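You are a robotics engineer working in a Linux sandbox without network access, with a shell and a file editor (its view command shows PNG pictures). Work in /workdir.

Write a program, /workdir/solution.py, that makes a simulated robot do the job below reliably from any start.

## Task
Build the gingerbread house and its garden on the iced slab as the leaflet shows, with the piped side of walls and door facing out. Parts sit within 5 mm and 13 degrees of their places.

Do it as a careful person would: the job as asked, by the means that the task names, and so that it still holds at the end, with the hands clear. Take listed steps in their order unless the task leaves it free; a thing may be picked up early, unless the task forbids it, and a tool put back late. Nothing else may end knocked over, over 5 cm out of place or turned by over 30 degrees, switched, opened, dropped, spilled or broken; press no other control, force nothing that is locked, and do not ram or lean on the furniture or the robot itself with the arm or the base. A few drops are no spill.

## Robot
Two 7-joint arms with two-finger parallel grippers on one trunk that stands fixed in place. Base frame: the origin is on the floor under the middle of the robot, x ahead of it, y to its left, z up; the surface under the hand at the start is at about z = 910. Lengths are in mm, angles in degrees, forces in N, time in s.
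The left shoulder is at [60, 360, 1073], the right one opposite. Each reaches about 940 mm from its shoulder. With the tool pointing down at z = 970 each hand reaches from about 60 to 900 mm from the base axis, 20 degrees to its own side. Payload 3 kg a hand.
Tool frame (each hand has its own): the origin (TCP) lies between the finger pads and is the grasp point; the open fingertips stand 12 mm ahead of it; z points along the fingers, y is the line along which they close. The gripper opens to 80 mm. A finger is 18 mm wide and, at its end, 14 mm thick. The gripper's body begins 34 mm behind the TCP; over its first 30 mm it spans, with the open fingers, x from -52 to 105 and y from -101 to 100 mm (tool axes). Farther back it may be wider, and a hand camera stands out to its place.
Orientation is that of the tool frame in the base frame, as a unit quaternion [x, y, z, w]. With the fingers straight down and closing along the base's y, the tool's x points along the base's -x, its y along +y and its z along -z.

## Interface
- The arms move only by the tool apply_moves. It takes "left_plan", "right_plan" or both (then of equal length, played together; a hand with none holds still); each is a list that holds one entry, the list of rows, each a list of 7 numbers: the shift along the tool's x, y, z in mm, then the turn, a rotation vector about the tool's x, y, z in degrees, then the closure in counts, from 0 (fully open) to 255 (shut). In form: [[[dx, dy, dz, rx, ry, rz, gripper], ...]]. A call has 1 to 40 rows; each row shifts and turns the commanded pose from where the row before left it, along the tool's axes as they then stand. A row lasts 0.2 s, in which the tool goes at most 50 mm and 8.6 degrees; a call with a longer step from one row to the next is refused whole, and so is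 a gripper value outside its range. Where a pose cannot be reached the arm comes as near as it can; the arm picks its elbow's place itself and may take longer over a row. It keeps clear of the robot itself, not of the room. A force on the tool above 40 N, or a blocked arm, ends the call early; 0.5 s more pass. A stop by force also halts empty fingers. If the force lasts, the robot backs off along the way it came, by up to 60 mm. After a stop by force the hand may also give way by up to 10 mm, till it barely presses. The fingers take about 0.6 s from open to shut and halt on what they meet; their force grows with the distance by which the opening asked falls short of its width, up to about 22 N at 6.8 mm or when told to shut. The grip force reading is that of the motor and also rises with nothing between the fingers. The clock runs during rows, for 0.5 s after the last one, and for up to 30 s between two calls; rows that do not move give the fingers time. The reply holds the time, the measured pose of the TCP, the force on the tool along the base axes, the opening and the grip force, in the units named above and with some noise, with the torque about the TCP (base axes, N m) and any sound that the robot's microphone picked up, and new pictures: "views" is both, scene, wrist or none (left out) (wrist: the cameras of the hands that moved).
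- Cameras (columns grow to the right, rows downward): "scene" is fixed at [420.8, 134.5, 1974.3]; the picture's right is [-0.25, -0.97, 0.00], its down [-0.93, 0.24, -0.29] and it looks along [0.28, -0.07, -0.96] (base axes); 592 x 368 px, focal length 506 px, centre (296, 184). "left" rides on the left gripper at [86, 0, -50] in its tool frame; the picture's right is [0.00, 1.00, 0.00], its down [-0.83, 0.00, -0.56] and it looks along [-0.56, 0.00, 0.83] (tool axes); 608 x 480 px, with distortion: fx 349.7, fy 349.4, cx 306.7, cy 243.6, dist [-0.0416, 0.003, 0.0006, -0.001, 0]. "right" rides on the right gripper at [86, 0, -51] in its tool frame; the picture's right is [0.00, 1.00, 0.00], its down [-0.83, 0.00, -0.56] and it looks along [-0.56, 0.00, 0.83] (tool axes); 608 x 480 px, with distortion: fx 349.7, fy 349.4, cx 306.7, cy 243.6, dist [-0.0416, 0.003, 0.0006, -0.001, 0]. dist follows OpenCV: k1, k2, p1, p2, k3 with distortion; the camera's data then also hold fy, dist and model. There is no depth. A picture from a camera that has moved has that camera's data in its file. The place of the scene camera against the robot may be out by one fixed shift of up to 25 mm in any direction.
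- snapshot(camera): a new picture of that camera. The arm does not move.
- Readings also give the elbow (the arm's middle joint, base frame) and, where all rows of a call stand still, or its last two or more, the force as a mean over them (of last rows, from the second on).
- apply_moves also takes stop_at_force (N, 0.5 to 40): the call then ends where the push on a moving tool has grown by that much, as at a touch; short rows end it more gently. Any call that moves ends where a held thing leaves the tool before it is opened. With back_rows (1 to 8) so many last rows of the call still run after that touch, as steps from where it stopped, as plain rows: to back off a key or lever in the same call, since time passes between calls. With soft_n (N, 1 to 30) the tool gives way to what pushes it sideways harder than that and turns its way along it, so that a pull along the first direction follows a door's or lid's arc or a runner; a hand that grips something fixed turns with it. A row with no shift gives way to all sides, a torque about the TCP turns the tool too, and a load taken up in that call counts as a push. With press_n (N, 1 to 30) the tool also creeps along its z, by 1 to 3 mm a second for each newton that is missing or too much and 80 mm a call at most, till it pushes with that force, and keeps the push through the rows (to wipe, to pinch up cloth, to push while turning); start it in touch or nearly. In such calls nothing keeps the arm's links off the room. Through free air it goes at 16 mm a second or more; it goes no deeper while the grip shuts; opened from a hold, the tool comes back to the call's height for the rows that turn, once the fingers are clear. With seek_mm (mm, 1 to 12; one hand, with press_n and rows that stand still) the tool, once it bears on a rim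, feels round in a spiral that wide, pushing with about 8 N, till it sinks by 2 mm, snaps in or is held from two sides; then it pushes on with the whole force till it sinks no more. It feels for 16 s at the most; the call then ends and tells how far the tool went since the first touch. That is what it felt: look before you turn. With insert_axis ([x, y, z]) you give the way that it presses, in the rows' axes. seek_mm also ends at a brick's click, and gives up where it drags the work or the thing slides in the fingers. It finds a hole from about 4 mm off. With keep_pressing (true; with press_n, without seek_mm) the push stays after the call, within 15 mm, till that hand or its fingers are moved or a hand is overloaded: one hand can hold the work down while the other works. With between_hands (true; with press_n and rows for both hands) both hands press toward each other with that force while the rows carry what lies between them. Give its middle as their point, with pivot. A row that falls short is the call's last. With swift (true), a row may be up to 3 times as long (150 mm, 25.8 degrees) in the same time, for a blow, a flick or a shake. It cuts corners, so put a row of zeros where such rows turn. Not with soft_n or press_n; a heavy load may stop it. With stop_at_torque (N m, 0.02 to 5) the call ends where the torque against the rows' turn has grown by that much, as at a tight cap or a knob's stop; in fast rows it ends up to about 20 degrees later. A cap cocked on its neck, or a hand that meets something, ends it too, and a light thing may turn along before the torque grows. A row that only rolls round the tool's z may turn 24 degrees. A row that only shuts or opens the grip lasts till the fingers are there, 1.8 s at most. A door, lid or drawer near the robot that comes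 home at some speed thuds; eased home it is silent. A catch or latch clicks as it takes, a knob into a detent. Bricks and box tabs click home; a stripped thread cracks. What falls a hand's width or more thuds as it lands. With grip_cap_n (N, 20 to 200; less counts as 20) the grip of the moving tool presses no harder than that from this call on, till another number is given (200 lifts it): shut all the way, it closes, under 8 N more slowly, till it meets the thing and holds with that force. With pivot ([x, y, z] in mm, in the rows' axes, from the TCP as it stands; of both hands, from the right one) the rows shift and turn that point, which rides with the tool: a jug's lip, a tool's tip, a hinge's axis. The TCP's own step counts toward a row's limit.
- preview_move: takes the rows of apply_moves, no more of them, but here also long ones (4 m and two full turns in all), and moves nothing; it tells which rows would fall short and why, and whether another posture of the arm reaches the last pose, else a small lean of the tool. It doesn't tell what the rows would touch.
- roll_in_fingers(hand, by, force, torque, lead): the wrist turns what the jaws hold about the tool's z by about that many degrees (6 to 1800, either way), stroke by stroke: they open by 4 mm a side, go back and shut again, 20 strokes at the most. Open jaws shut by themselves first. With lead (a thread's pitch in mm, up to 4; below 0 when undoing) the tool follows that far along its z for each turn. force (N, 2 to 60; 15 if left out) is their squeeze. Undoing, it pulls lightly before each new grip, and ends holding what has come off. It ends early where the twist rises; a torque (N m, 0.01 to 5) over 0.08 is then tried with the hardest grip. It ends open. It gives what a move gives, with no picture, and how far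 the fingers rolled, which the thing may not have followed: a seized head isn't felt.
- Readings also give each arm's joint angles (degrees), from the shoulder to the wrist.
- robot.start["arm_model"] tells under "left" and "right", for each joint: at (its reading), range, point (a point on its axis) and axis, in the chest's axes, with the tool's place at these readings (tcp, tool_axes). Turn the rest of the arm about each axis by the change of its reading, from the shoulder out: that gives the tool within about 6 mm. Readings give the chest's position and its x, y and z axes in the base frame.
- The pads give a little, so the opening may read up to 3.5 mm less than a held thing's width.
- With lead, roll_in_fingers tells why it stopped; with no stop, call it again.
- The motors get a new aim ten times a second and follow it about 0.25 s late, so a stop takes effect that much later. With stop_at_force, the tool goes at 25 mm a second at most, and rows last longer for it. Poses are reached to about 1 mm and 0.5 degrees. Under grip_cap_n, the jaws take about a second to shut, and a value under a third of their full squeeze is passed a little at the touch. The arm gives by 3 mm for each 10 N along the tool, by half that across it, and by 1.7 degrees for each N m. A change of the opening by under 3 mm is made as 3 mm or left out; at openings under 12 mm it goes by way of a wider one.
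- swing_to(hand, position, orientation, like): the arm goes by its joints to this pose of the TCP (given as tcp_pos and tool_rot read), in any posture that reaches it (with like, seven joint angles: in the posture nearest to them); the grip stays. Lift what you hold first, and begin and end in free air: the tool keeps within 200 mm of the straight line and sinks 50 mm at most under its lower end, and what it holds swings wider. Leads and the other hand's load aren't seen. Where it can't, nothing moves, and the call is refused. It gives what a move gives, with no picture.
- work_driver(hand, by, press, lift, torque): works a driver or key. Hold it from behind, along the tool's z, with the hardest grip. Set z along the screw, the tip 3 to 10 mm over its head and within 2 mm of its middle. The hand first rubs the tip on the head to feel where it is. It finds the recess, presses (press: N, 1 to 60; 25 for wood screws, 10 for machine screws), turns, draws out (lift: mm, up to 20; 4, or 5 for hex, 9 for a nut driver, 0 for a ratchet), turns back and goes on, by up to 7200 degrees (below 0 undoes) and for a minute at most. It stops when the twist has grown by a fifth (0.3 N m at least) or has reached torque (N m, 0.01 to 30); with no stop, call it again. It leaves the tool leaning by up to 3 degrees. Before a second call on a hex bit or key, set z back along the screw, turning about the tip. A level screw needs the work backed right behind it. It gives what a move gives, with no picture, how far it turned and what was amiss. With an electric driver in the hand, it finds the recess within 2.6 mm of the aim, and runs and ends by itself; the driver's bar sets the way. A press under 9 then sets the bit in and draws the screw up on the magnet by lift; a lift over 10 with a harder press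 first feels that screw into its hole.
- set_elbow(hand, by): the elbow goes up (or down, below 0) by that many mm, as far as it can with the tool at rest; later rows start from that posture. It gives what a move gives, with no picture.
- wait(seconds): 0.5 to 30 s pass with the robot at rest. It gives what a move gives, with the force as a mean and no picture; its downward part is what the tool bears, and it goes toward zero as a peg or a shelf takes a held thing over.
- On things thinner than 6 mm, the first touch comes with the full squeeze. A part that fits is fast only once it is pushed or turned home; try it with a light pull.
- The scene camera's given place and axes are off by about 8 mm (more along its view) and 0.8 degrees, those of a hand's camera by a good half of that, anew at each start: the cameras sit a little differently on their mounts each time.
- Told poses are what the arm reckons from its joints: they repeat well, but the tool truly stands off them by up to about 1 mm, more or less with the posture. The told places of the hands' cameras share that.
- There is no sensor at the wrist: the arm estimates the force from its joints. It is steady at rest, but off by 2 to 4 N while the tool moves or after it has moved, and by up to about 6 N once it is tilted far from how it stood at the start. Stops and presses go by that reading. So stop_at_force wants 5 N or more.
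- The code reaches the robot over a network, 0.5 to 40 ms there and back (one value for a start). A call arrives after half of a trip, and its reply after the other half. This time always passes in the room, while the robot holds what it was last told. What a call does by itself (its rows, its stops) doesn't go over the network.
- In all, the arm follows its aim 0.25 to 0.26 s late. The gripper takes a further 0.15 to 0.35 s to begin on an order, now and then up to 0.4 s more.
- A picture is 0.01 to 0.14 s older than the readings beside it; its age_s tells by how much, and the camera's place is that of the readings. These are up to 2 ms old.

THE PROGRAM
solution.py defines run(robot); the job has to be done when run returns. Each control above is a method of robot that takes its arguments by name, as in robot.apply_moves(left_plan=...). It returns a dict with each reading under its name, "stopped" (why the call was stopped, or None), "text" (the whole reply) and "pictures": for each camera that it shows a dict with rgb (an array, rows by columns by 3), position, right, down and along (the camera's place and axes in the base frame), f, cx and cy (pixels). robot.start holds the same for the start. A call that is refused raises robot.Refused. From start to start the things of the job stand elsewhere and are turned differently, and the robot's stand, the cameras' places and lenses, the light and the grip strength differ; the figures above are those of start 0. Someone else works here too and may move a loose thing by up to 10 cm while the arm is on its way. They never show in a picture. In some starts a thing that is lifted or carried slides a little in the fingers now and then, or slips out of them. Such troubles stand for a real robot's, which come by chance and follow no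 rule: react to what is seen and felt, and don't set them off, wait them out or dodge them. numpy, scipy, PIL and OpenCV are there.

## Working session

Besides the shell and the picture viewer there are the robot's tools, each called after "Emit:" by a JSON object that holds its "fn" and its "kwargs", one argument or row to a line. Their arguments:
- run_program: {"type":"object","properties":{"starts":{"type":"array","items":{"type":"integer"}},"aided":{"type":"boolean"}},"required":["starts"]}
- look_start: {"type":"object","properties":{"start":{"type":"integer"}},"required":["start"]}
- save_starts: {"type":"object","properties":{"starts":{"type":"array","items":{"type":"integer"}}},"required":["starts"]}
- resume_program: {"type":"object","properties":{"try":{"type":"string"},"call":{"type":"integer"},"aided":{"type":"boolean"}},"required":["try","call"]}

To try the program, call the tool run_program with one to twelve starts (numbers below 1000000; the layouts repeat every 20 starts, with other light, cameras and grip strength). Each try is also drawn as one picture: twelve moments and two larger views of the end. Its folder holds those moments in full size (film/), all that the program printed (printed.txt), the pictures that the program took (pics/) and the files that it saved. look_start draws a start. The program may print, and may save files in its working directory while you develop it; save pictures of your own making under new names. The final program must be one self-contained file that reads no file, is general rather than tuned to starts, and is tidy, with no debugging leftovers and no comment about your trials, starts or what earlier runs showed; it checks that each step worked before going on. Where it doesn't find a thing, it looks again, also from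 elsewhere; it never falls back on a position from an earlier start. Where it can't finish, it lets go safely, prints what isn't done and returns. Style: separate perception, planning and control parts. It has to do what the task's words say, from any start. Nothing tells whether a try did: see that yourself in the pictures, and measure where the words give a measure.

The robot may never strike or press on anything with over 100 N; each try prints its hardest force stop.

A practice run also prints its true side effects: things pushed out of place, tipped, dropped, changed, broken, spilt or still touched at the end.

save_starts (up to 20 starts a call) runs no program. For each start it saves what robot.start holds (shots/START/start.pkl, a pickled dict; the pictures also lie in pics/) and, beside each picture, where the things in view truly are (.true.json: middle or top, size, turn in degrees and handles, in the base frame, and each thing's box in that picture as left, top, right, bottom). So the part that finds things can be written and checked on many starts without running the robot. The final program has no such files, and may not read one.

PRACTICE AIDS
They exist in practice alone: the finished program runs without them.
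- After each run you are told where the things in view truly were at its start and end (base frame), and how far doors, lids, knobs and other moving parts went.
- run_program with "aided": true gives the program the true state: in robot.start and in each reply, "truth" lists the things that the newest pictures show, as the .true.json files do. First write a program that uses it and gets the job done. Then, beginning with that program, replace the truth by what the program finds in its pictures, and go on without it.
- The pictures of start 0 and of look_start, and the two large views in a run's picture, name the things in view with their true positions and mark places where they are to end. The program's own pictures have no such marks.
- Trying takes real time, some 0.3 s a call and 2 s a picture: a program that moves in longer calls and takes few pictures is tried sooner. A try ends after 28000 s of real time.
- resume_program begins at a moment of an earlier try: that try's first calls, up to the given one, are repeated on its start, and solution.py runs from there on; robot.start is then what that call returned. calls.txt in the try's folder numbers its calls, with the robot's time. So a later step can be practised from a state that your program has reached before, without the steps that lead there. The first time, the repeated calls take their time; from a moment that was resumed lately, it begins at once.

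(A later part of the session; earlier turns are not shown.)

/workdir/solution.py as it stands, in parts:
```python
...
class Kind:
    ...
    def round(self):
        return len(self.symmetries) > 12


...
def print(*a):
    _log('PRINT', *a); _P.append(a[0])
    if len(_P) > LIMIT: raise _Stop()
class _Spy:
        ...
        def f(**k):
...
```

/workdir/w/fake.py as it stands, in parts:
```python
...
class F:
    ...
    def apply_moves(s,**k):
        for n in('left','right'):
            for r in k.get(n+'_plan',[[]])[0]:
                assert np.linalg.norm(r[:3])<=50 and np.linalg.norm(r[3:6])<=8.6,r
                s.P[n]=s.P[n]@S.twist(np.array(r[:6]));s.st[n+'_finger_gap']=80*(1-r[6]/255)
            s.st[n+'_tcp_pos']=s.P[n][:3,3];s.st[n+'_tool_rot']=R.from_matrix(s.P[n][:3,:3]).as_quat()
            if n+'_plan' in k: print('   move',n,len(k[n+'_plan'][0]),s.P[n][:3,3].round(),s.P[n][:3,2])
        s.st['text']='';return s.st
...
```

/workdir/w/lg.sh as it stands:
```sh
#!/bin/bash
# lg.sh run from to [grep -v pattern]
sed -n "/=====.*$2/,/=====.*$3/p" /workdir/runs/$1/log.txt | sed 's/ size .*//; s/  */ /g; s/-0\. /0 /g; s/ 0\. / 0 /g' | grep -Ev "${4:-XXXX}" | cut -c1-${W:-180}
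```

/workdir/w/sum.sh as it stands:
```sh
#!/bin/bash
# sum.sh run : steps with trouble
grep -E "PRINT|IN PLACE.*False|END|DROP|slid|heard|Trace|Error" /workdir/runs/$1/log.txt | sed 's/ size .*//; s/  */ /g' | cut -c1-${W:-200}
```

```bash
cd /workdir; for s in 143 149 155 140 144; do echo == $s; W=230 w/sum.sh 028_start$s; done; grep -n "force\b" runs/028_start155/log.txt | head; grep -n -i "broken\|crack\|snap" runs/028_start140/log.txt | head
```

```text
== 143
[66 56s] slid slab [-56. 16. 0.] [-39.26 14.78 -0. ] -1.9639510086450063
[79 58s] slid slab [-16. 0. 0.] [-45.79 15.11 -0. ] -1.842897857346114
[793 210s] slid slab [38.23 -1.23 -0. ] [-11.59 14.13 -0. ] -1.9030827631663505
[977 258s] PRINT The house and its garden stand.
[977 258s] END 1448.5
== 149
[66 55s] slid slab [-24. 8. 0.] [-22.27 6.34 -0. ] -3.867976006118697
[985 311s] PRINT The house and its garden stand.
[985 311s] END 1487.2
== 155
[104 61s] slid slab [-136. 24. 0.] [-113.56 18.7 -0. ] 5.319028723777299
[116 63s] slid slab [-16. 0. 0.] [-121.46 18.62 -0. ] 5.423295671214084
[807 187s] slid slab [110.65 10.52 -0. ] [-15.79 29.03 -0. ] 5.345769119653235
[998 233s] PRINT The house and its garden stand.
[998 233s] END 1471.6
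== 140
[140 68s] slid slab [-16. 0. 0.] [-3.21 -0.59 -0. ] 2.1708459055311553
[738 193s] PRINT Setback (set in the green gumdrop): it is no longer where it was.
[1058 295s] PRINT The house and its garden stand.
[1058 295s] END 1598.4
== 144
[162 80s] slid slab [-72. 8. 0.] [-54.34 4.4 -0. ] 4.485140160341847
[175 83s] slid slab [-16. 0. 0.] [-59.97 4.57 -0. ] 4.443335676032697
[866 227s] slid slab [51.27 4.03 -0. ] [-13.27 7.57 -0. ] 3.945384508324865
[1064 258s] IN PLACE door False [0.28 1.74] [-0.01 -0.15 -0.23] belief-truth [ 4.61 -0.03 -0.23]
[1071 322s] PRINT Setback (check all parts): no hand can take it as it lies.
[1084 330s] IN PLACE door False [ 4.87 14.26] [-4.83 -0.4 -0.44] belief-truth [-0.16 -0.58 -0.44]
[1091 395s] PRINT Setback (check all parts): no hand can take it as it lies.
[1106 404s] IN PLACE door False [ 4.95 14.15] [-4.93 -0.3 -0.39] belief-truth [-0.23 -0.51 -0.39]
[1111 468s] PRINT Setback (check all parts): no hand can take it as it lies.
[1124 477s] IN PLACE door False [ 4.92 14.15] [-4.9 -0.31 -0.43] belief-truth [-0.18 -0.52 -0.43]
[1129 544s] PRINT Setback (check all parts): no hand can take it as it lies.
[1129 544s] PRINT FAILED check all parts
[1131 545s] PRINT The house and its garden stand.
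[1131 545s] END 1943.9
35:[95 60s]    TEXT ['stopped in row 8 (left hand): the force on the tool passed its limit at 40 N (the readings are from after the stop); the commanded pose is now the measured one']
42:[108 63s]    TEXT ['stopped in row 8 (left hand): the force on the tool passed its limit at 40 N (the readings are from after the stop); the commanded pose is now the measured one']
```

```bash
cd /workdir && W=220 w/lg.sh 028_start140 "ready the red" "set in the plain" | head -70; echo ......; W=220 w/lg.sh 028_start140 "set in the green gumdrop" "set in the yellow"
```

```text
[49 52s] ===== ready the red gumdrop
[49 52s] ===== ready the green gumdrop
[55 54s] recognise [27, 28, 29] green gumdrop 0.99 138/141 131/134 129/134 132/135 144/146 137/145 144/147 134/139 140/142 138/141 85/102 50/127 65/136 41/125 96/114 [ 667.44 -135.83 934.18] x [1. 0.04 0.03] z [-0.03 0.0
[55 55s] plan green gumdrop | right g1.4 c0.0 gap39 at[ 0 0. 17.] z[ 0.03 -0.01 -1. ] | right g1.4 c0.0 gap39 at[ 0 0. 17.] z[ 0 0. -1.]
[57 55s] fit [27, 28, 29, 30] green gumdrop 44/45+44/45+51/52+36/37 d[-0.06 0.04 -0.09 0.56 1.41 2.4 ]
[59 55s] opening right 39 38.5 0.1
[61 55s] feel right short 0.3 [-0.5 -0.5 -0.4]
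[62 55s] TEXT ['stopped in row 1 (right hand): the held thing left the tool; the commanded pose is now the measured one']
[64 55s] opening right 19.0 19.2 0.1
[68 55s] holds right False (21, 0.5) 19.2 0.1
[70 55s] opening right 24.5 24.1 0.0
[72 55s] opening right 18.3 18.4 1.4
[76 55s] holds right True (21, 0.5) 18.4 0.9
[81 55s] holds right True (21,) 18.4 1.2
[83 55s] feel right short 0.8 [0.2 0.4 0.3]
[85 55s] opening right 26 26.4 0.1
[87 55s] opening right 39 39.4 0.1
[95 57s] recognise [31, 32, 33] green gumdrop 0.75 109/154 101/148 112/155 106/147 115/161 94/137 105/149 96/154 104/149 112/150 81/126 42/128 47/136 57/142 77/121 [ 553.11 -183.74 932.96] x [ 0.99 -0.07 0.09] z [-0.09 -
[95 60s] recognise [31, 32, 33] green gumdrop 0.74 109/160 101/157 107/153 114/155 95/135 93/154 101/146 99/150 111/156 82/126 [ 553.09 -183.83 933.22] x [ 0.98 -0.16 0.09] z [-0.1 -0.05 0.99] 
[95 60s] ===== ready the yellow gumdrop
[101 61s] recognise [34, 35, 36] yellow gumdrop 0.92 123/138 127/144 140/153 123/137 125/140 127/147 122/137 123/138 126/138 123/138 124/138 68/146 62/142 49/130 67/138 [ 595.25 -412.42 919.84] x [ 0.02 0.06 -1. ] z [-0.
[101 62s] plan yellow gumdrop | right g4.7 c0.2 gap39 at[ 7.79 0 14.5 ] z[ 0.09 0.55 -0.83] | right g4.7 c0.5 gap39 at[ 7.79 0 14.5 ] z[ 0.38 -0.66 -0.64]
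[103 63s] fit [34, 35, 36, 37] yellow gumdrop 37/46+47/47+39/46+48/57 d[-0.1 -0.13 0.46 -2.48 1.19 -0.72]
[105 63s] opening right 39 39.4 0.0
[107 63s] feel right short 0.6 [ 0.8 -0.5 0.6]
[108 63s] TEXT ['stopped in row 1 (right hand): the held thing left the tool; the commanded pose is now the measured one']
[109 63s] opening right 19.0 16.9 31.9
[114 63s] feel right short 0.5 [ 1.7 -1.4 0.1]
[116 63s] opening right 26 25.9 0.0
[118 63s] opening right 39 38.9 0.0
[126 65s] recognise [38, 39, 40] yellow gumdrop 0.84 124/169 131/156 131/156 137/170 131/168 109/153 125/165 129/162 124/155 119/151 81/126 42/128 47/125 54/140 77/124 [ 539.78 -271.2 932.27] x [-0.46 0.89 -0.02] z [-0.0
[126 65s] ===== set in the plain gable
......
[730 189s] ===== set in the green gumdrop
[736 191s] recognise [201, 202, 203] green gumdrop 0.81 104/156 104/143 117/147 114/148 112/145 111/149 114/151 105/152 101/139 119/147 81/119 41/134 47/116 39/130 85/124 [ 553.04 -183.81 933.12] x [ 0.97 -0.22 0.05] z [
[736 193s] plan green gumdrop | right g2.2 c0.0 gap39 at[ 1.56 0 21.86] z[-0.04 0.18 -0.98] | right g2.2 c2.2 gap39 at[ 1.56 0 21.86] z[ 0.08 0.15 -0.98]
[738 193s] fit [201, 202, 203, 204] green gumdrop 27/42+39/42+23/32+0/43 d[ 0.21 0.06 -0.45 1.73 -0.97 0.84]
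[738 193s] PRINT Setback (set in the green gumdrop): it is no longer where it was.
[738 193s] ===== set in the green gumdrop
[744 195s] recognise [205, 206, 207] green gumdrop 0.67 0/152 0/130 0/141 0/145 0/130 0/124 0/131 0/122 0/127 37/144 48/146 100/150 42/137 80/131 88/136 [ 555.01 -238.46 932.31] x [ 0.98 -0.19 0.06] z [-0.06 -0.03 1. ] 
[744 198s] recognise [205, 206, 207] green gumdrop 0.70 86/122 86/131 83/122 77/140 88/141 63/131 93/140 90/131 82/128 89/138 [ 554.98 -238.39 932.28] x [ 0.98 -0.2 0.07] z [-0.08 -0.04 1. ] 
[758 201s] fit [208, 209, 210, 211, 212, 213] slab 303/314+307/308+306/308+309/309+303/314+291/315 d[-0.02 -0.19 0 0 0 0. ]
[758 202s] fit [208, 209, 210, 211, 212, 213] plain gable 31/35+29/32+25/26+11/14+25/29+5/11 d[ 0.62 -0.49 -0.4 -0.11 0.07 -0.53] slab 307/318+311/312+306/308+309/309+303/314+291/315 d[-0.01 0.02 0 0 0 0. ]
[758 202s] IN PLACE plain gable True [0.7 0.75] [ 0.06 -0.34 -0.61] belief-truth [-0.98 -0.11 -0.11]
[758 203s] fit [208, 209, 210, 211, 212, 213] star gable 2/10+60/61+67/77+76/83+62/68+13/17 d[ 0.17 0 0.19 -0.33 -0.08 -0.27] slab 309/320+314/315+306/308+310/310+303/314+291/315 d[ 0.01 -0.01 0 0 0 0 ]
[758 203s] IN PLACE star gable True [0.58 0.37] [-0.41 -0.11 -0.4 ] belief-truth [-0.39 -0.1 0.1 ]
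[758 204s] fit [208, 209, 210, 211, 212, 213] left side wall 34/34+21/21+0/0+0/0+0/0+0/0 d[-0.26 0.13 1.77 1.04 0.43 -0.75] slab 309/320+314/315+306/308+310/310+303/314+291/315 d[0 0 0 0 0 -0.]
[758 204s] IN PLACE left side wall True [1.02 1.31] [-0.32 0.5 0.83] belief-truth [-1.1 1.08 0.83]
[758 205s] fit [208, 209, 210, 211, 212, 213] right side wall 0/0+0/0+0/0+0/0+11/11+18/18 d[-0.38 -0.73 0.87 -1.31 0.23 0.28] slab 309/320+314/315+306/307+310/310+303/307+291/301 d[ 0 0.01 0 0 0 0. ]
[758 205s] IN PLACE right side wall True [1.21 0.39] [-0.72 -0.9 0.39] belief-truth [-0.95 -0.26 0.39]
[758 207s] fit [208, 209, 210, 211, 212, 213] chimney 39/54+95/111+74/81+121/136+81/89+87/115 d[-0.05 -0.16 0.07 -0.19 -0.05 0.01] slab 309/320+314/315+304/305+310/310+302/303+290/300 d[0 0.01 0 0 0 0. ]
[758 207s] IN PLACE chimney True [0.93 0.52] [-0.44 0.56 0.6 ] belief-truth [-0.22 -0.38 1.1 ]
[758 208s] fit [208, 209, 210, 211, 212, 213] door 1/6+35/37+35/37+43/48+36/38+0/0 d[ 0.13 0.13 -0.53 -0.65 0.31 1.7 ] slab 309/320+320/321+307/308+312/313+306/307+290/300 d[ 0 -0.01 0 0 0 0 ]
[758 208s] IN PLACE door True [0.74 0.43] [ 0.62 -0.08 -0.39] belief-truth [ 0.15 0.54 -0.39]
[758 210s] fit [208, 209, 210, 211, 212, 213] right roof panel 53/69+29/49+171/199+134/161+152/171+300/311 d[-0.11 -0.49 0.65 0.25 -0.14 -0.12] slab 310/319+320/321+307/308+313/313+305/307+288/299 d[-0.01 0.03 0 0 0 0. ]
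[758 210s] IN PLACE right roof panel True [0.97 0.7 ] [-0.26 -0.87 0.33] belief-truth [-0.75 -0.72 0.43]
[758 211s] fit [208, 209, 210, 211, 212, 213] left roof panel 253/278+183/194+113/149+164/207+14/38+29/43 d[-0.01 0.63 0.31 -0.83 -0.17 -0.02] slab 310/319+321/322+307/308+312/313+306/307+289/299 d[-0.01 -0.08 0 0 0 0 ]
[758 211s] IN PLACE left roof panel True [0.6 0.62] [0.21 0.56 0.05] belief-truth [-0.35 0.63 0.16]
[758 213s] fit [208, 209, 210, 211, 212, 213] wafer roll 86/90+37/41+42/48+36/41+37/40+99/104 d[ 0.22 -0.13 -0.67 1.67 0.08 0.03] slab 309/319+320/321+307/308+312/313+306/307+288/299 d[-0.01 0.06 0 0 0 0 ]
[758 213s] IN PLACE wafer roll True [0.41 0.24] [ 0.06 -0.37 -0.16] belief-truth [0.03 0.26 0.64]
[758 214s] fit [208, 209, 210, 211, 212, 213] green tree 19/33+90/111+51/67+76/100+53/66+34/40 d[ 0.31 -0.13 0.1 0.74 -0.33 -0.21] slab 309/319+326/331+307/313+315/321+306/312+289/299 d[ 0.03 0 0 0 0 0. ]
[758 214s] IN PLACE green tree True [1.11 0.43] [ 0.5 0.24 -0.96] belief-truth [-0.04 0.77 -0.46]
[758 216s] fit [208, 209, 210, 211, 212, 213] white tree 33/35+19/24+37/43+29/45+51/60+65/67 d[-0.22 -0.56 0.46 -0.04 -0.2 -1.52] slab 310/324+330/335+307/312+315/320+306/312+289/299 d[0 0 0 0 0 -0.]
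[758 216s] IN PLACE white tree True [0.83 0.49] [ 0.28 -0.47 -0.62] belief-truth [-0.23 0.06 -0.62]
[758 217s] fit [208, 209, 210, 211, 212, 213] red gumdrop 21/22+19/19+20/20+20/22+16/17+20/20 d[-0.03 0 0.22 0.14 2.18 0.35] slab 306/320+328/333+307/312+314/320+306/312+289/300 d[ 0.01 0.01 0 0 0 0. ]
[758 217s] IN PLACE red gumdrop True [1.12 2.06] [-0.35 -0.89 0.59] 
[764 219s] recognise [214, 215, 216] green gumdrop 0.78 116/154 107/145 105/152 101/143 101/154 108/146 101/137 103/145 109/147 121/155 78/122 41/124 43/143 41/135 75/121 [ 554.82 -238.37 932.59] x [ 0.99 -0.08 0.06] z [
[764 220s] plan green gumdrop | right g2.2 c0.2 gap39 at[ 1.56 0 21.86] z[ 0.11 0.21 -0.97] | right g2.2 c2.2 gap39 at[ 1.56 0 21.86] z[ 0.08 0.15 -0.98]
[766 221s] fit [214, 215, 216, 217] green gumdrop 30/45+45/48+24/32+38/44 d[-0.11 0.09 0.25 -0.25 -0.75 4.34]
[768 221s] opening right 39 38.9 0.0
[770 221s] feel right short 0.6 [ 1.5 -1.1 0.8]
[772 221s] opening right 19.0 19.2 1.2
[776 221s] holds right True (21, 0.5) 19.2 1.2
[780 221s] holds right True (21,) 19.2 1.5
[782 221s] holds right True (21,) 19.2 2.4
[784 221s] fit [218] slab 300/304 d[ 0.44 0.51 0 0 0 0.05]
[788 222s] fit [219, 220] green gumdrop 16/17+15/29 d[-1.02 0.13 -0.09 -0.11 4.71 0.02] slab 287/293+246/258 d[-0.13 -0.18 0 0. 0 -0.06]
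[788 222s] fit [219] green gumdrop 17/17 d[-0.84 0 0.19 0 5.48 0 ]
[788 222s] fit [219, 220] green gumdrop 18/18+18/32 d[-0.54 0.47 0.03 -0.27 1.45 0.03] slab 287/292+246/258 d[-0.07 -0.19 0 0. 0 -0.06]
[788 222s] fit [219] green gumdrop 19/19 d[-0.49 0 0.08 0 18.93 0 ]
[788 223s] fit [219, 220] green gumdrop 18/18+19/32 d[-0.9 0.41 0.1 -0.26 3.02 0.03] slab 287/292+246/258 d[-0.08 -0.19 0 0. 0 -0.06]
[788 223s] fit [219] green gumdrop 20/20 d[-1.47 0 0.23 0 -7.15 0 ]
[788 223s] fit [219, 220] green gumdrop 18/18+17/31 d[ 0.03 0.48 0.05 -0.28 -0.61 0.02] slab 287/292+246/258 d[-0.07 -0.19 0 0. 0 -0.06]
[788 223s] fit [219] green gumdrop 17/17 d[-1.54 0 -7.72 0 5.39 0 ]
[788 223s] fit [219, 220] green gumdrop 18/18+18/32 d[-0.58 0.47 -0.03 -0.28 1.49 0.03] slab 287/292+246/258 d[-0.07 -0.19 0 0. 0 -0.06]
[788 223s] fit [219] green gumdrop 19/19 d[-2.83 0 -7.43 0 18.39 0 ]
[788 224s] fit [219, 220] green gumdrop 18/18+19/32 d[-1.08 0.37 -0.02 -0.23 3.45 0.02] slab 287/293+246/258 d[-0.09 -0.19 0 0. 0 -0.06]
[788 224s] fit [219] green gumdrop 20/20 d[-0.45 0 -7.65 0 -7.19 0 ]
[788 224s] fit [219, 220] green gumdrop 18/18+17/31 d[ 0.01 0.48 -0.01 -0.29 -0.53 0.02] slab 287/292+246/258 d[-0.07 -0.19 0 0. 0 -0.06]
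[788 224s] fit [219] green gumdrop 20/20 d[ 6.6 0 -0.8 0 7.21 0 ]
[788 224s] fit [219, 220] green gumdrop 18/18+17/31 d[-0.08 0.49 0.06 -0.29 -0.05 0.02] slab 287/292+246/258 d[-0.07 -0.19 0 0. 0 -0.06]
[788 224s] fit [219] green gumdrop 19/19 d[ 6.5 0 -2.75 0 20.33 0 ]
[788 225s] fit [219, 220] green gumdrop 18/18+18/32 d[-0.38 0.47 0.18 -0.27 1.62 0.03] slab 287/292+246/258 d[-0.07 -0.19 0 0. 0 -0.06]
[788 225s] fit [219] green gumdrop 20/20 d[ 6.28 0 1.14 0 -6.63 0 ]
[788 225s] fit [219, 220] green gumdrop 20/20+17/31 d[ 0.2 0.52 0.11 -0.31 -1.04 0.02] slab 287/292+246/258 d[-0.06 -0.2 0 0. 0 -0.06]
[788 225s] fit [219] green gumdrop 17/17 d[ 6.04 0 -8.58 0 6.25 0 ]
[788 225s] fit [219, 220] green gumdrop 18/18+18/32 d[-0.34 0.48 0 -0.28 0.73 0.02] slab 287/292+246/258 d[-0.07 -0.19 0 0. 0 -0.06]
[788 225s] fit [219] green gumdrop 19/19 d[ 4.01 0 -10.12 0 19.74 0 ]
[788 226s] fit [219, 220] green gumdrop 18/18+18/32 d[-0.54 0.47 0.1 -0.28 2.1 0.03] slab 287/292+246/258 d[-0.07 -0.19 0 0. 0 -0.06]
[788 226s] fit [219] green gumdrop 20/20 d[ 7.19 0 -6.77 0 -6.6 0 ]
[788 226s] fit [219, 220] green gumdrop 20/20+17/31 d[ 0.21 0.52 0.07 -0.31 -1.06 0.02] slab 287/292+246/258 d[-0.06 -0.2 0 0. 0 -0.06]
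[788 226s] fit [219] green gumdrop 19/19 d[-8.66 0 0.87 0 4.89 0 ]
[788 226s] fit [219, 220] green gumdrop 18/18+18/32 d[-0.66 0.47 0.03 -0.28 1.95 0.03] slab 287/292+246/258 d[-0.07 -0.2 0 0. 0 -0.06]
[788 227s] fit [219] green gumdrop 22/22 d[-8.22 0 2.4 0 18.25 0 ]
[788 227s] fit [219, 220] green gumdrop 18/18+19/32 d[-0.75 0.36 0.21 -0.22 3.59 0.02] slab 287/293+246/258 d[-0.09 -0.19 0 0. 0 -0.06]
[788 227s] fit [219] green gumdrop 0/0 d[0. 0 0. 0 0. 0.]
[788 227s] fit [219, 220] green gumdrop 0/0+3/36 d[ 0.12 0.5 1.03 -0.17 -1.6 0.15] slab 287/293+243/249 d[-0.06 -0.2 0 0. 0 -0.06]
[788 227s] fit [219] green gumdrop 19/19 d[-9.19 0 -7.07 0 4.63 0 ]
[788 228s] fit [219, 220] green gumdrop 18/18+18/32 d[-0.78 0.48 -0.04 -0.28 2.17 0.03] slab 287/292+246/258 d[-0.07 -0.2 0 0. 0 -0.06]
[788 228s] fit [219] green gumdrop 18/18 d[-10.4 0 -5.03 0 18.07 0 ]
[788 228s] fit [219, 220] green gumdrop 18/18+19/32 d[-1.07 0.36 0.04 -0.23 3.74 0.02] slab 287/293+246/258 d[-0.09 -0.19 0 0. 0 -0.06]
[788 228s] fit [219] green gumdrop 16/16 d[-8.38 0 -8.7 0 -7.07 0 ]
[788 228s] fit [219, 220] green gumdrop 18/18+17/31 d[-0.01 0.48 0.05 -0.28 -0.67 0.02] slab 287/292+246/258 d[-0.07 -0.19 0 0. 0 -0.06]
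[788 228s] fit [219] green gumdrop 17/17 d[-0.83 0 0.19 0 5.43 0 ]
[788 229s] fit [219, 220] green gumdrop 18/18+18/32 d[-0.54 0.47 0.04 -0.28 1.5 0.03] slab 287/292+246/258 d[-0.07 -0.19 0 0. 0 -0.06]
[788 229s] measured [ 0.04 0.7 31.25 0.17 -4.7 0.04] in hand [-1.02 0.13 -0.09 -0.11 4.71 0.02] 
[792 229s] fit [221, 222] green gumdrop 15/19+20/30 d[-0.27 -0.47 -0.01 0.13 0.02 -0.05] slab 243/255+225/246 d[-0.21 -0.02 0 0. 0 0. ]
[792 229s] measured [-0.2 0.82 10.6 -0.09 -4.58 -0.39] in hand [-1.29 -0.47 -0.1 0.13 4.73 -0.04] 
[798 229s] feel right short 0.8 [ 2.7 -0.8 0.5]
[800 229s] fit [223, 224] green gumdrop 4/4+6/9 d[ 0.37 0.36 -0.07 -0.08 0.08 -0.03] slab 218/227+210/235 d[0.23 0.13 0 0. 0 0.01]
[800 229s] measured [ 1.4 -0.85 -0.7 0.03 -5.09 0.09] in hand [-0.92 0.36 -0.17 -0.08 4.81 -0.04] 
[804 229s] holds right True (21,) 19.2 1.3
[806 229s] opening right 26 26.2 0.1
[808 229s] opening right 39 39.1 0.0
[812 230s] fit [225, 226] green gumdrop 19/24+15/22 d[-1.3 0.55 -0.13 0.91 -1.61 6.97] slab 266/275+232/254 d[-0.1 -0.12 0 0. 0 -0.01]
[812 230s] IN PLACE green gumdrop True [1.36 1.84] [-1.16 0.7 -0.13] 
[812 230s] ===== set in the yellow gumdrop
```

View /workdir/runs/028_start140/film.png

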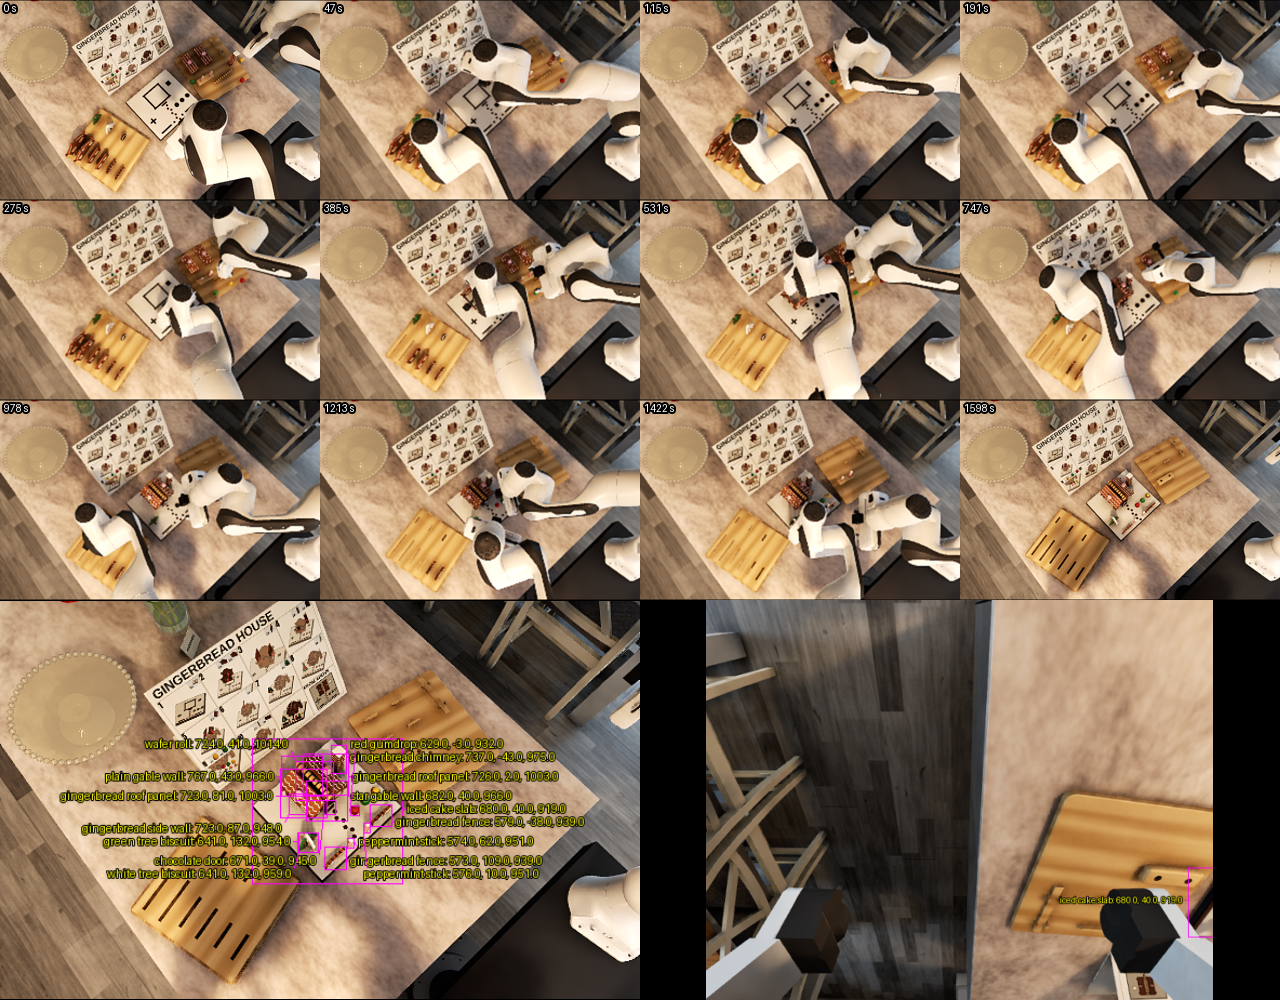

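```bash
cd /workdir && ls runs/028_start140 | grep -v "^s[0-9t]" ; grep -l "broken" runs/*/*.txt runs/*/*.json 2>/dev/null | head; awk '$1>=57 && $1<=118' runs/028_start140/moves.txt | sed 's/  */ /g' | awk '{$4="";print}' | sed 's/\[[^]]*\]//; s/\[ *[-0-9]* *[-0-9]* *[-0-9]* *[-0-9]* *[-0-9]* *[-0-9]* *[-0-9]*\]//' | cut -c1-150; W=200 w/lg.sh 028_start140 "set in the green tree" "set in the white" "fit|recog"
```

```text
calls.txt
film
film.png
log.txt
moves.txt
pics
printed.txt
solution.py
58 right 1  0.07 -0.07 0. -0. 0. 0.05]  [0.3 0.2 0.3] 38.5 0.1 
59 right 1  -0.07 0. 0. -0. 0. ]  [0.1 0.3 0.2] 38.5 0.1 
60 right 5  0.53 -0.12 0.14 -0.17 0.01]  [ 0.7 -0.1 0.4] 38.5 0.1 
61 right 9  0.04 -0.24 -0.12 0.14 -0.17 0.01]  [-0.5 -0.5 -0.4] 38.5 0.0 
62 right 1  0.14 -0.1 -0.36 -0.04 -0.1 ]  [-0.2 -0.4 -1.3] 16.1 29.1  stopped in row 1 (right hand):
63 right 1  0.07 0.08 -0. 0. 0. -0. ]  [-0.2 -0.4 -1.1] 19.2 0.1 
64 right 1  0. 0. 0. 0. -0.]  [-0.2 -0.2 -1.2] 19.2 0.1 
65 right 1  0. 0. 0. 0. -0.]  [-0.2 -0.4 -1.1] 19.2 0.0 
66 right 1  0. 0. 0. 0. -0.]  [-0.2 -0.4 -1.1] 19.2 0.1 
67 right 1  0. 0. 0. 0. -0.]  [-0.2 -0.4 -1.1] 19.2 0.0 
68 right 1  0. 0. 0. 0. -0.]  [-0.1 -0.4 -1.2] 19.2 0.1 
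69 right 1  0. 0. 0. 0. -0.]  [-0.2 -0.4 -1.2] 24.1 0.1 
70 right 1  0. 0. 0. 0. -0.]  [-0.1 -0.3 -1.2] 24.1 0.0 
71 right 1  0. 0. 0. 0. -0.]  [-0.2 -0.5 -1.2] 18.4 1.1 
72 right 1  0. 0. 0. 0. -0.]  [-0.1 -0.4 -1.1] 18.4 1.4 
73 right 1  0. 0. 0. 0. -0.]  [-0.2 -0.4 -1.2] 18.4 0.9 
74 right 1  0. 0. 0. 0. -0.]  [-0.1 -0.4 -1.1] 18.4 1.2 
75 right 1  0. 0. 0. 0. -0.]  [-0.2 -0.3 -1.3] 18.4 0.7 
76 right 1  0. 0. 0. 0. -0.]  [-0.3 -0.4 -1.2] 18.4 0.9 
77 right 5  0.15 0.19 -0.42 -0.22 -0.21 -0.09]  [ 0.6 -0.6 -1.7] 18.4 0.9 
78 right 1  0. 0. 0. 0. -0.]  [ 0.5 -0.8 -1.9] 18.4 0.6 
79 right 1  0. 0. 0. 0. -0.]  [ 0.6 -0.7 -1.8] 18.4 0.7 
80 right 1  0. 0. 0. 0. -0.]  [ 0.6 -0.8 -1.7] 18.4 0.7 
81 right 1  0. 0. 0. 0. -0.]  [ 0.6 -0.7 -1.7] 18.4 1.2 
82 right 21  0.29 -0.17 0.2 -0.14 0.21 0.1 ]  [0.7 1.3 0.3] 18.4 0.4 
83 right 6  -0.19 -0.1 -0.14 0.21 0.1 ]  [0.2 0.4 0.3] 18.4 0.4 
84 right 1  0. 0. -0. 0. -0. 0.]  [0.2 0.4 0.3] 26.4 0.1 
85 right 1  0. 0. -0. 0. -0. 0.]  [0.2 0.5 0.4] 26.4 0.1 
86 right 1  0. 0. -0. 0. -0. 0.]  [0.1 0.5 0.3] 39.4 0.2 
87 right 1  0. 0. -0. 0. -0. 0.]  [0.2 0.4 0.3] 39.4 0.1 
88 right 8  0.33 -0.02 -0.4 0. -0. 0. ]  [-0.5 0.1 -1.5] 39.4 0.0 
89 right 23  -0.85 0.15 -0.12 0.09 -0.07]  [ 0.5 -0.1 -1.9] 39.4 0.1 
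90 right 1  0.83 0.4 0.09 -0. -0. -0. ]  [ 0.9 0. -1.6] 79.3 0.0 
92 right 15  -0.44 0.15 0.1 0.13 -0. ]  [ 0.7 1.2 -1.1] 79.3 0.0 
94 right 13  0.22 -0.16 -0.27 0.03 -0.51 -0.17]  [ 0.7 -1.1 0.2] 79.3 0.1 
96 right 15  -0.61 -0.04 0.42 0.4 0.01]  [ 0.5 0.6 -0.4] 79.3 0.0 
98 right 16  0.65 -0.04 -0.06 -0.09 0.09]  [0.3 0.6 0.4] 79.3 0.1 
100 right 11  0.04 0.23 -0. 0.03 -0.29 -0.11]  [ 0.5 -0.6 -1. ] 79.3 0.0 
102 right 19  0.04 -0.25 -0.58 -0.2 -0.04 0.27]  [ 3.2 -0.1 -0.3] 79.3 0.0 
104 right 1  0. -0. 0. 0. -0.]  [ 3.2 -0.1 -0.2] 39.4 0.0 
105 right 1  0. -0. 0. 0. -0.]  [ 3.2 0. -0.2] 39.4 0.0 
106 right 5  0.03 -0. 0.05 -0.03 -0.07]  [ 1.3 -0.6 0.3] 39.4 0.1 
107 right 8  0.25 0.44 0.36 0.05 -0.03 -0.07]  [ 0.8 -0.5 0.6] 39.4 0.0 
108 right 1  0.24 -0.36 -0.27 -0. -0. -0. ]  [ 0.3 -0.1 -0.6] 16.9 31.8  stopped in row 1 (right hand):
109 right 1  0.02 0.05 -0. -0. -0. ]  [ 0.3 -0.1 -0.5] 16.9 31.9 
110 right 1  0.08 -0.02 -0.05 -0. -0. -0. ]  [ 0.3 0.1 -0.6] 16.9 31.9 
111 right 6  -0.13 0.2 0.05 -0.03 -0.07]  [ 1.3 0.5 -1.7] 16.9 31.6 
112 right 1  0.05 -0. 0.09 -0. -0. -0. ]  [ 1.3 0.5 -1.8] 16.9 31.2 
113 right 26  0.61 -0.35 -0.2 -0.17 -0.01]  [ 2. -1.4 1.8] 16.9 31.5 
114 right 7  0.19 -0.38 0.18 -0.04 0.27 0.19]  [ 1.7 -1.4 0.1] 16.9 31.5 
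115 right 1  0.04 -0.11 -0.09 0.05 -0.04]  [ 1.8 -1.4 0.2] 25.9 0.0 
116 right 1  0. 0. 0. -0. -0. -0.]  [ 1.8 -1.3 0.2] 25.9 0.0 
117 right 1  0. 0. 0. -0. -0. -0.]  [ 1.7 -1.3 0.2] 38.9 0.0 
118 right 1  0. 0. 0. -0. -0. -0.]  [ 1.8 -1.3 0.2] 38.9 0.0 
[575 143s] ===== set in the green tree
[579 145s] plan green tree | left g0.2 c0.0 gap25 at[ 0 0. 54.] z[ 0.07 -0.25 -0.97] | left g0.2 c0.0 gap25 at[ 0 0. 54.] z[ 0.01 -0.26 -0.97]
[583 145s] opening left 25 24.8 0.2
[585 145s] feel left short 0.9 [0.2 1.5 1.3]
[587 145s] opening left 0 6.0 20.2
[596 147s] measured [-0.07 0.64 32.2 -0.46 -0.6 -0.38] in hand [ 0.76 -0.8 -1.44 -0.73 -0.83 0.71] belief-truth [-0.63 0.92 0.7 ]
[603 156s] measured [-0.74 -2.15 8.8 -3.69 1.11 0.43] in hand [ 2.65 -0.06 0.38 0.58 -4.32 0.09] belief-truth [-0.32 0.99 -1.78]
[610 166s] measured [ 0.06 0.79 11.45 0.33 -0.27 0.35] in hand [ 2.82 -0.29 -0.17 0.27 -4.11 -0.38] belief-truth [-0.51 1.5 -2.05]
[616 166s] feel left short 0.5 [-0.8 0.8 1.1]
[618 176s] measured [-0.07 -0.74 -0.46 -0.25 0.2 -0.03] in hand [ 2.67 -0.24 -0.25 0.34 -4.29 -0.47] belief-truth [-0.19 1.47 -0.96]
[621 176s] opening left 12 12.0 0.1
[623 176s] opening left 25 25.1 0.0
[627 177s] IN PLACE green tree True [1.15 0.64] [ 0.23 0.38 -1.06] belief-truth [-1.18 0.4 -0.56]
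[627 177s] ===== set in the white tree
```

```bash
cd /workdir && for d in runs/02[3-8]_*; do grep -H "stopped in row" $d/moves.txt 2>/dev/null | awk '$3==1' | sed 's/  */ /g; s/\[[^]]*\]//g; s/moves.txt//' | cut -c1-150; done; echo; grep -n "" runs/028_start140/calls.txt | sed -n '58,66p;104,112p' | cut -c1-260
```

```text
runs/023_start131/:737 right 1    18.6 1.6  stopped in row 1 (right hand):
runs/024_start126/:810 right 1    18.0 3.2  stopped in row 1 (right hand):
runs/024_start128/:686 right 1    19.4 6.2  stopped in row 1 (right hand):
runs/024_start128/:727 right 1    16.5 40.0  stopped in row 1 (right hand):
runs/024_start128/:789 right 1    19.2 5.8  stopped in row 1 (right hand):
runs/024_start128/:790 right 1    18.7 2.6  stopped in row 1 (right hand):
runs/027_start129/:587 right 1    18.1 25.3  stopped in row 1 (right hand):
runs/027_start129/:658 right 1    18.1 25.1  stopped in row 1 (right hand):
runs/027_start129/:706 right 1    18.1 24.7  stopped in row 1 (right hand):
runs/027_start134/:64 right 1    18.4 22.5  stopped in row 1 (right hand):
runs/027_start135/:775 right 1    17.8 29.9  stopped in row 1 (right hand):
runs/027_start135/:820 right 1    19.6 3.1  stopped in row 1 (right hand):
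runs/027_start135/:821 right 1    18.2 32.0  stopped in row 1 (right hand):
runs/027_start135/:869 right 1    17.8 30.1  stopped in row 1 (right hand):
runs/027_start136/:793 right 1    18.2 24.7  stopped in row 1 (right hand):
runs/027_start136/:839 right 1    18.2 24.3  stopped in row 1 (right hand):
runs/027_start136/:886 left 1    18.2 24.4  stopped in row 1 (left hand): 
runs/028_start140/:62 right 1    16.1 29.1  stopped in row 1 (right hand):
runs/028_start140/:108 right 1    16.9 31.8  stopped in row 1 (right hand):
runs/028_start140/:825 right 1    16.3 31.2  stopped in row 1 (right hand):
runs/028_start143/:702 right 1    17.7 33.0  stopped in row 1 (right hand):
runs/028_start144/:729 right 1    18.2 31.1  stopped in row 1 (right hand):
runs/028_start144/:778 right 1    17.9 32.0  stopped in row 1 (right hand):
runs/028_start144/:823 right 1    17.9 32.4  stopped in row 1 (right hand):
runs/028_start149/:700 right 1    18.0 35.1  stopped in row 1 (right hand):
runs/028_start149/:755 right 1    17.7 33.8  stopped in row 1 (right hand):
runs/028_start155/:680 right 1    17.6 33.7  stopped in row 1 (right hand):
runs/028_start155/:728 right 1    18.4 34.9  stopped in row 1 (right hand):

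58:58 147.2 s apply_moves
59:59 147.9 s apply_moves
60:60 149.4 s apply_moves
61:61 151.8 s apply_moves
62:62 153.2 s apply_moves
63:63 154.0 s apply_moves
64:64 154.7 s apply_moves
65:65 155.4 s apply_moves
66:66 156.2 s apply_moves
104:104 221.6 s apply_moves
105:105 222.4 s apply_moves
106:106 223.9 s apply_moves
107:107 226.1 s apply_moves
108:108 228.1 s apply_moves
109:109 228.9 s apply_moves
110:110 229.6 s apply_moves
111:111 231.3 s apply_moves
112:112 232.1 s apply_moves
```

```bash
cd /workdir && for d in runs/02[3-8]_*; do grep -H "opening" $d/log.txt 2>/dev/null | grep -E " (19.0|18\.[0-9]*|17\.[0-9]*|20.0|19\.[0-9]*) [0-9.]+ [0-9.]+$" | awk -v d=$(basename $d) '{printf "%s>%s/%s ", $5,$6,$7} END {print d}'; done; grep -B1 -A1 "left the tool" runs/02[3-8]_*/log.txt | sed 's/  */ /g' | cut -c1-170 | head -70
```

```text
18.5>20.3/7.7 18.5>20.3/7.3 18.5>19.8/4.9 18.5>19.5/6.2 18.5>20.0/4.6 023_start122
18.5>19.9/8.4 18.5>20.2/8.6 18.5>18.8/2.2 18.5>19.6/6.7 18.5>19.5/7.2 023_start131
18.5>19.9/7.1 18.5>20.3/5.7 18.5>19.9/4.3 18.5>19.9/4.8 18.5>19.6/5.0 023_start139
18.5>19.8/2.5 18.5>19.8/3.1 18.5>20.1/5.0 024_start121
024_start123
18.5>19.6/5.7 18.5>19.6/3.1 18.5>19.6/5.1 18.5>19.6/3.2 024_start126
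18.5>19.4/6.0 18.5>18.9/0.4 18.0>18.3/2.0 18.5>18.9/2.9 024_start128
025_start128
026_start128
19.0>19.8/2.9 19.0>20.1/2.2 19.0>19.8/1.8 027_start123
19.0>18.1/25.1 19.0>18.1/24.4 19.0>18.1/24.5 027_start129
19.0>18.4/22.5 19.0>20.0/2.7 19.0>20.5/2.6 19.0>20.2/2.6 027_start134
19.0>17.8/30.1 19.0>18.2/31.5 19.0>17.8/30.3 027_start135
19.0>20.4/6.9 19.0>20.2/4.1 19.0>20.2/2.9 19.0>18.2/24.3 19.0>18.2/24.7 027_start136
19.0>19.2/0.1 18.3>18.4/1.4 19.0>16.9/31.9 19.0>19.9/4.0 19.0>19.2/1.2 19.0>16.3/31.0 028_start140
19.0>19.8/5.1 19.0>17.7/32.6 19.0>19.5/3.6 028_start143
19.0>20.2/3.8 19.0>18.2/30.9 19.0>17.9/32.6 19.0>17.9/32.1 028_start144
19.0>19.5/4.1 19.0>18.0/34.6 19.0>17.7/33.5 028_start149
19.0>17.6/33.4 19.0>20.1/4.8 19.0>19.9/3.8 028_start155
runs/023_start131/log.txt-[736 199s] feel right short 0.7 [ 0.5 -0.8 -0.4]
runs/023_start131/log.txt:[737 199s] TEXT ['stopped in row 1 (right hand): the held thing left the tool; the commanded pose is now the measured one']
runs/023_start131/log.txt-[738 199s] opening right 18.5 18.8 2.2
--
runs/024_start126/log.txt-[372 95s] fit [105] slab 331/392 d[ 0.61 -0.66 -0. 0. -0. 0.01]
runs/024_start126/log.txt:[373 95s] TEXT ['stopped in row 9 (right hand): the held thing left the tool; the commanded pose is now the measured one']
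runs/024_start126/log.txt-[378 96s] fit [106, 107] chimney 15/102+9/111 d[ 1.58 -0.1 0.36 0.27 0.1 -0. ] slab 328/394+107/119 d[-0.4 0.59 -0. 0. -0. -0. ]
--
runs/024_start126/log.txt-[808 218s] feel right short 0.5 [-0.1 0.9 2.5]
runs/024_start126/log.txt:[810 218s] TEXT ['stopped in row 1 (right hand): the held thing left the tool; the commanded pose is now the measured one']
runs/024_start126/log.txt-[812 218s] opening right 18.5 19.6 3.1
--
runs/024_start128/log.txt-[684 208s] feel right short 0.5 [-0.9 1.3 1.9]
runs/024_start128/log.txt:[686 208s] TEXT ['stopped in row 1 (right hand): the held thing left the tool; the commanded pose is now the measured one']
runs/024_start128/log.txt-[687 208s] opening right 18.5 19.4 6.0
--
runs/024_start128/log.txt-[725 213s] feel right short 0.6 [-1.4 -1.3 0.8]
runs/024_start128/log.txt:[727 213s] TEXT ['stopped in row 1 (right hand): the held thing left the tool; the commanded pose is now the measured one']
runs/024_start128/log.txt-[729 213s] opening right 18.5 18.9 0.4
--
runs/024_start128/log.txt-[788 218s] feel right short 0.5 [-1.6 1.3 2. ]
runs/024_start128/log.txt:[789 218s] TEXT ['stopped in row 1 (right hand): the held thing left the tool; the commanded pose is now the measured one']
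runs/024_start128/log.txt:[790 218s] TEXT ['stopped in row 1 (right hand): the held thing left the tool; the commanded pose is now the measured one']
runs/024_start128/log.txt-[791 218s] opening right 18.5 18.9 2.9
--
runs/027_start123/log.txt-[1233 451s] fit [401] slab 95/102 d[ 0.69 -0.25 0. -0. 0. 0.09]
runs/027_start123/log.txt:[1234 451s] TEXT ['stopped in row 5 (right hand): the held thing left the tool; the commanded pose is now the measured one']
runs/027_start123/log.txt-[1239 451s] fit [402, 403] right stick 3/28+2/40 d[ 2.97 0.06 -1.06 -0.04 5.17 0. ] slab 93/104+189/212 d[-0.48 0.62 0. 0. 0. -0.05]
--
runs/027_start129/log.txt-[586 128s] feel right short 0.4 [ 1.7 1.1 -1.6]
runs/027_start129/log.txt:[587 128s] TEXT ['stopped in row 1 (right hand): the held thing left the tool; the commanded pose is now the measured one']
runs/027_start129/log.txt-[588 128s] opening right 19.0 18.1 25.1
--
runs/027_start129/log.txt-[657 135s] feel right short 0.4 [ 3. -1.3 -0.9]
runs/027_start129/log.txt:[658 135s] TEXT ['stopped in row 1 (right hand): the held thing left the tool; the commanded pose is now the measured one']
runs/027_start129/log.txt-[659 135s] opening right 19.0 18.1 24.4
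--
runs/027_start129/log.txt-[705 147s] feel right short 0.2 [ 2.5 2.3 -1.7]
runs/027_start129/log.txt:[706 147s] TEXT ['stopped in row 1 (right hand): the held thing left the tool; the commanded pose is now the measured one']
runs/027_start129/log.txt-[707 147s] opening right 19.0 18.1 24.5
--
runs/027_start134/log.txt-[62 57s] feel right short 0.7 [-0.7 1.3 1.6]
runs/027_start134/log.txt:[64 57s] TEXT ['stopped in row 1 (right hand): the held thing left the tool; the commanded pose is now the measured one']
runs/027_start134/log.txt-[65 57s] opening right 19.0 18.4 22.5
--
runs/027_start135/log.txt-[318 83s] fit [93] slab 345/345 d[ 0.44 -0.05 0. -0. 0. -0.03]
runs/027_start135/log.txt:[319 83s] TEXT ['stopped in row 4 (right hand): the held thing left the tool; the commanded pose is now the measured one']
runs/027_start135/log.txt-[324 84s] fit [94, 95] chimney 2/168+9/113 d[-0.47 -0.47 0.72 0.97 2.33 -0.24] slab 347/347+118/126 d[-0.14 0.18 0. -0. 0. 0.04]
--
runs/027_start135/log.txt-[774 225s] feel right short 0.4 [-0.8 -2.3 0.1]
runs/027_start135/log.txt:[775 225s] TEXT ['stopped in row 1 (right hand): the held thing left the tool; the commanded pose is now the measured one']
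runs/027_start135/log.txt-[776 225s] opening right 19.0 17.8 30.1
--
runs/027_start135/log.txt-[819 231s] feel right short 0.5 [2.3 0.4 2.4]
runs/027_start135/log.txt:[820 231s] TEXT ['stopped in row 1 (right hand): the held thing left the tool; the commanded pose is now the measured one']
runs/027_start135/log.txt:[821 231s] TEXT ['stopped in row 1 (right hand): the held thing left the tool; the commanded pose is now the measured one']
runs/027_start135/log.txt-[822 231s] opening right 19.0 18.2 31.5
--
runs/027_start135/log.txt-[868 236s] feel right short 0.2 [ 2.1 -2. -0.6]
runs/027_start135/log.txt:[869 236s] TEXT ['stopped in row 1 (right hand): the held thing left the tool; the commanded pose is now the measured one']
runs/027_start135/log.txt-[870 236s] opening right 19.0 17.8 30.3
--
runs/027_start136/log.txt-[792 248s] feel right short 0.4 [ 0.3 0.7 -0.4]
runs/027_start136/log.txt:[793 248s] TEXT ['stopped in row 1 (right hand): the held thing left the tool; the commanded pose is now the measured one']
runs/027_start136/log.txt-[795 248s] opening right 19.0 20.2 2.9
--
runs/027_start136/log.txt-[838 253s] feel right short 1.0 [ 0.1 0. -0.1]
runs/027_start136/log.txt:[839 253s] TEXT ['stopped in row 1 (right hand): the held thing left the tool; the commanded pose is now the measured one']
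runs/027_start136/log.txt-[840 254s] opening right 19.0 18.2 24.3
--
```

```bash
cd /workdir && cat > w/x_grip.py <<'E'
import numpy as np
def run(robot):
    side='right'
    def go(gap,n=1,move=0.0,**k):
        c=int(round(255*(1-gap/80)))
        r=robot.apply_moves(right_plan=[[[0,0,move*(-1)**i,0,0,0,c] for i in range(n)]],**k)
        return f"{r[side+'_finger_gap']:.1f}/{r[side+'_finger_force']:.1f}{'S' if r['stopped'] else ''}"
    def trial(name,f,n=5):
        out=[]
        for _ in range(n):
            out.append(' '.join(f())); go(39)
        print(name,' | '.join(out))
    trial('direct19',lambda:[go(19,grip_cap_n=200),go(19)])
    trial('two19',lambda:[go(24.5),go(19),go(19)])
    trial('two19.5',lambda:[go(24.5),go(19.5),go(19.5)])
    trial('two20',lambda:[go(24.5),go(20),go(20)])
    trial('direct20',lambda:[go(20),go(20)])
    trial('cap19',lambda:[go(19,grip_cap_n=20),go(19)])
    trial('captwo19',lambda:[go(24.5),go(19),go(19)])
E
cp w/x_grip.py solution.py; grep -n "opening right 19.0" -B3 runs/028_start144/log.txt | cut -c1-150 | head -30
```

```text
21-[122 74s]   fit [57, 58, 59, 60] red gumdrop 47/48+46/46+56/56+43/45 d[ 0.13  0.06 -0.46 -0.16  0.67 -0.28]
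22-[124 74s]   opening right 39 38.9 0.2
23-[126 74s]   feel right short 0.4 [-0.4  0.6  1.1]
24:[128 74s]   opening right 19.0 20.2 3.8
--
475-[725 205s]   opening right 39 38.6 0.1
476-[727 205s]   feel right short 0.7 [ 1.2 -0.9  3.4]
477-[729 205s]    TEXT ['stopped in row 1 (right hand): the held thing left the tool; the commanded pose is now the measured one']
478:[730 205s]   opening right 19.0 18.2 30.9
--
495-[775 211s]   opening right 39 38.6 0.1
496-[777 211s]   feel right short 1.1 [0.9 0.2 3.5]
497-[778 211s]    TEXT ['stopped in row 1 (right hand): the held thing left the tool; the commanded pose is now the measured one']
498:[779 212s]   opening right 19.0 17.9 32.6
--
515-[820 218s]   opening right 39 38.6 0.1
516-[822 218s]   feel right short 0.5 [1.4 0.2 2. ]
517-[823 218s]    TEXT ['stopped in row 1 (right hand): the held thing left the tool; the commanded pose is now the measured one']
518:[824 218s]   opening right 19.0 17.9 32.1
```

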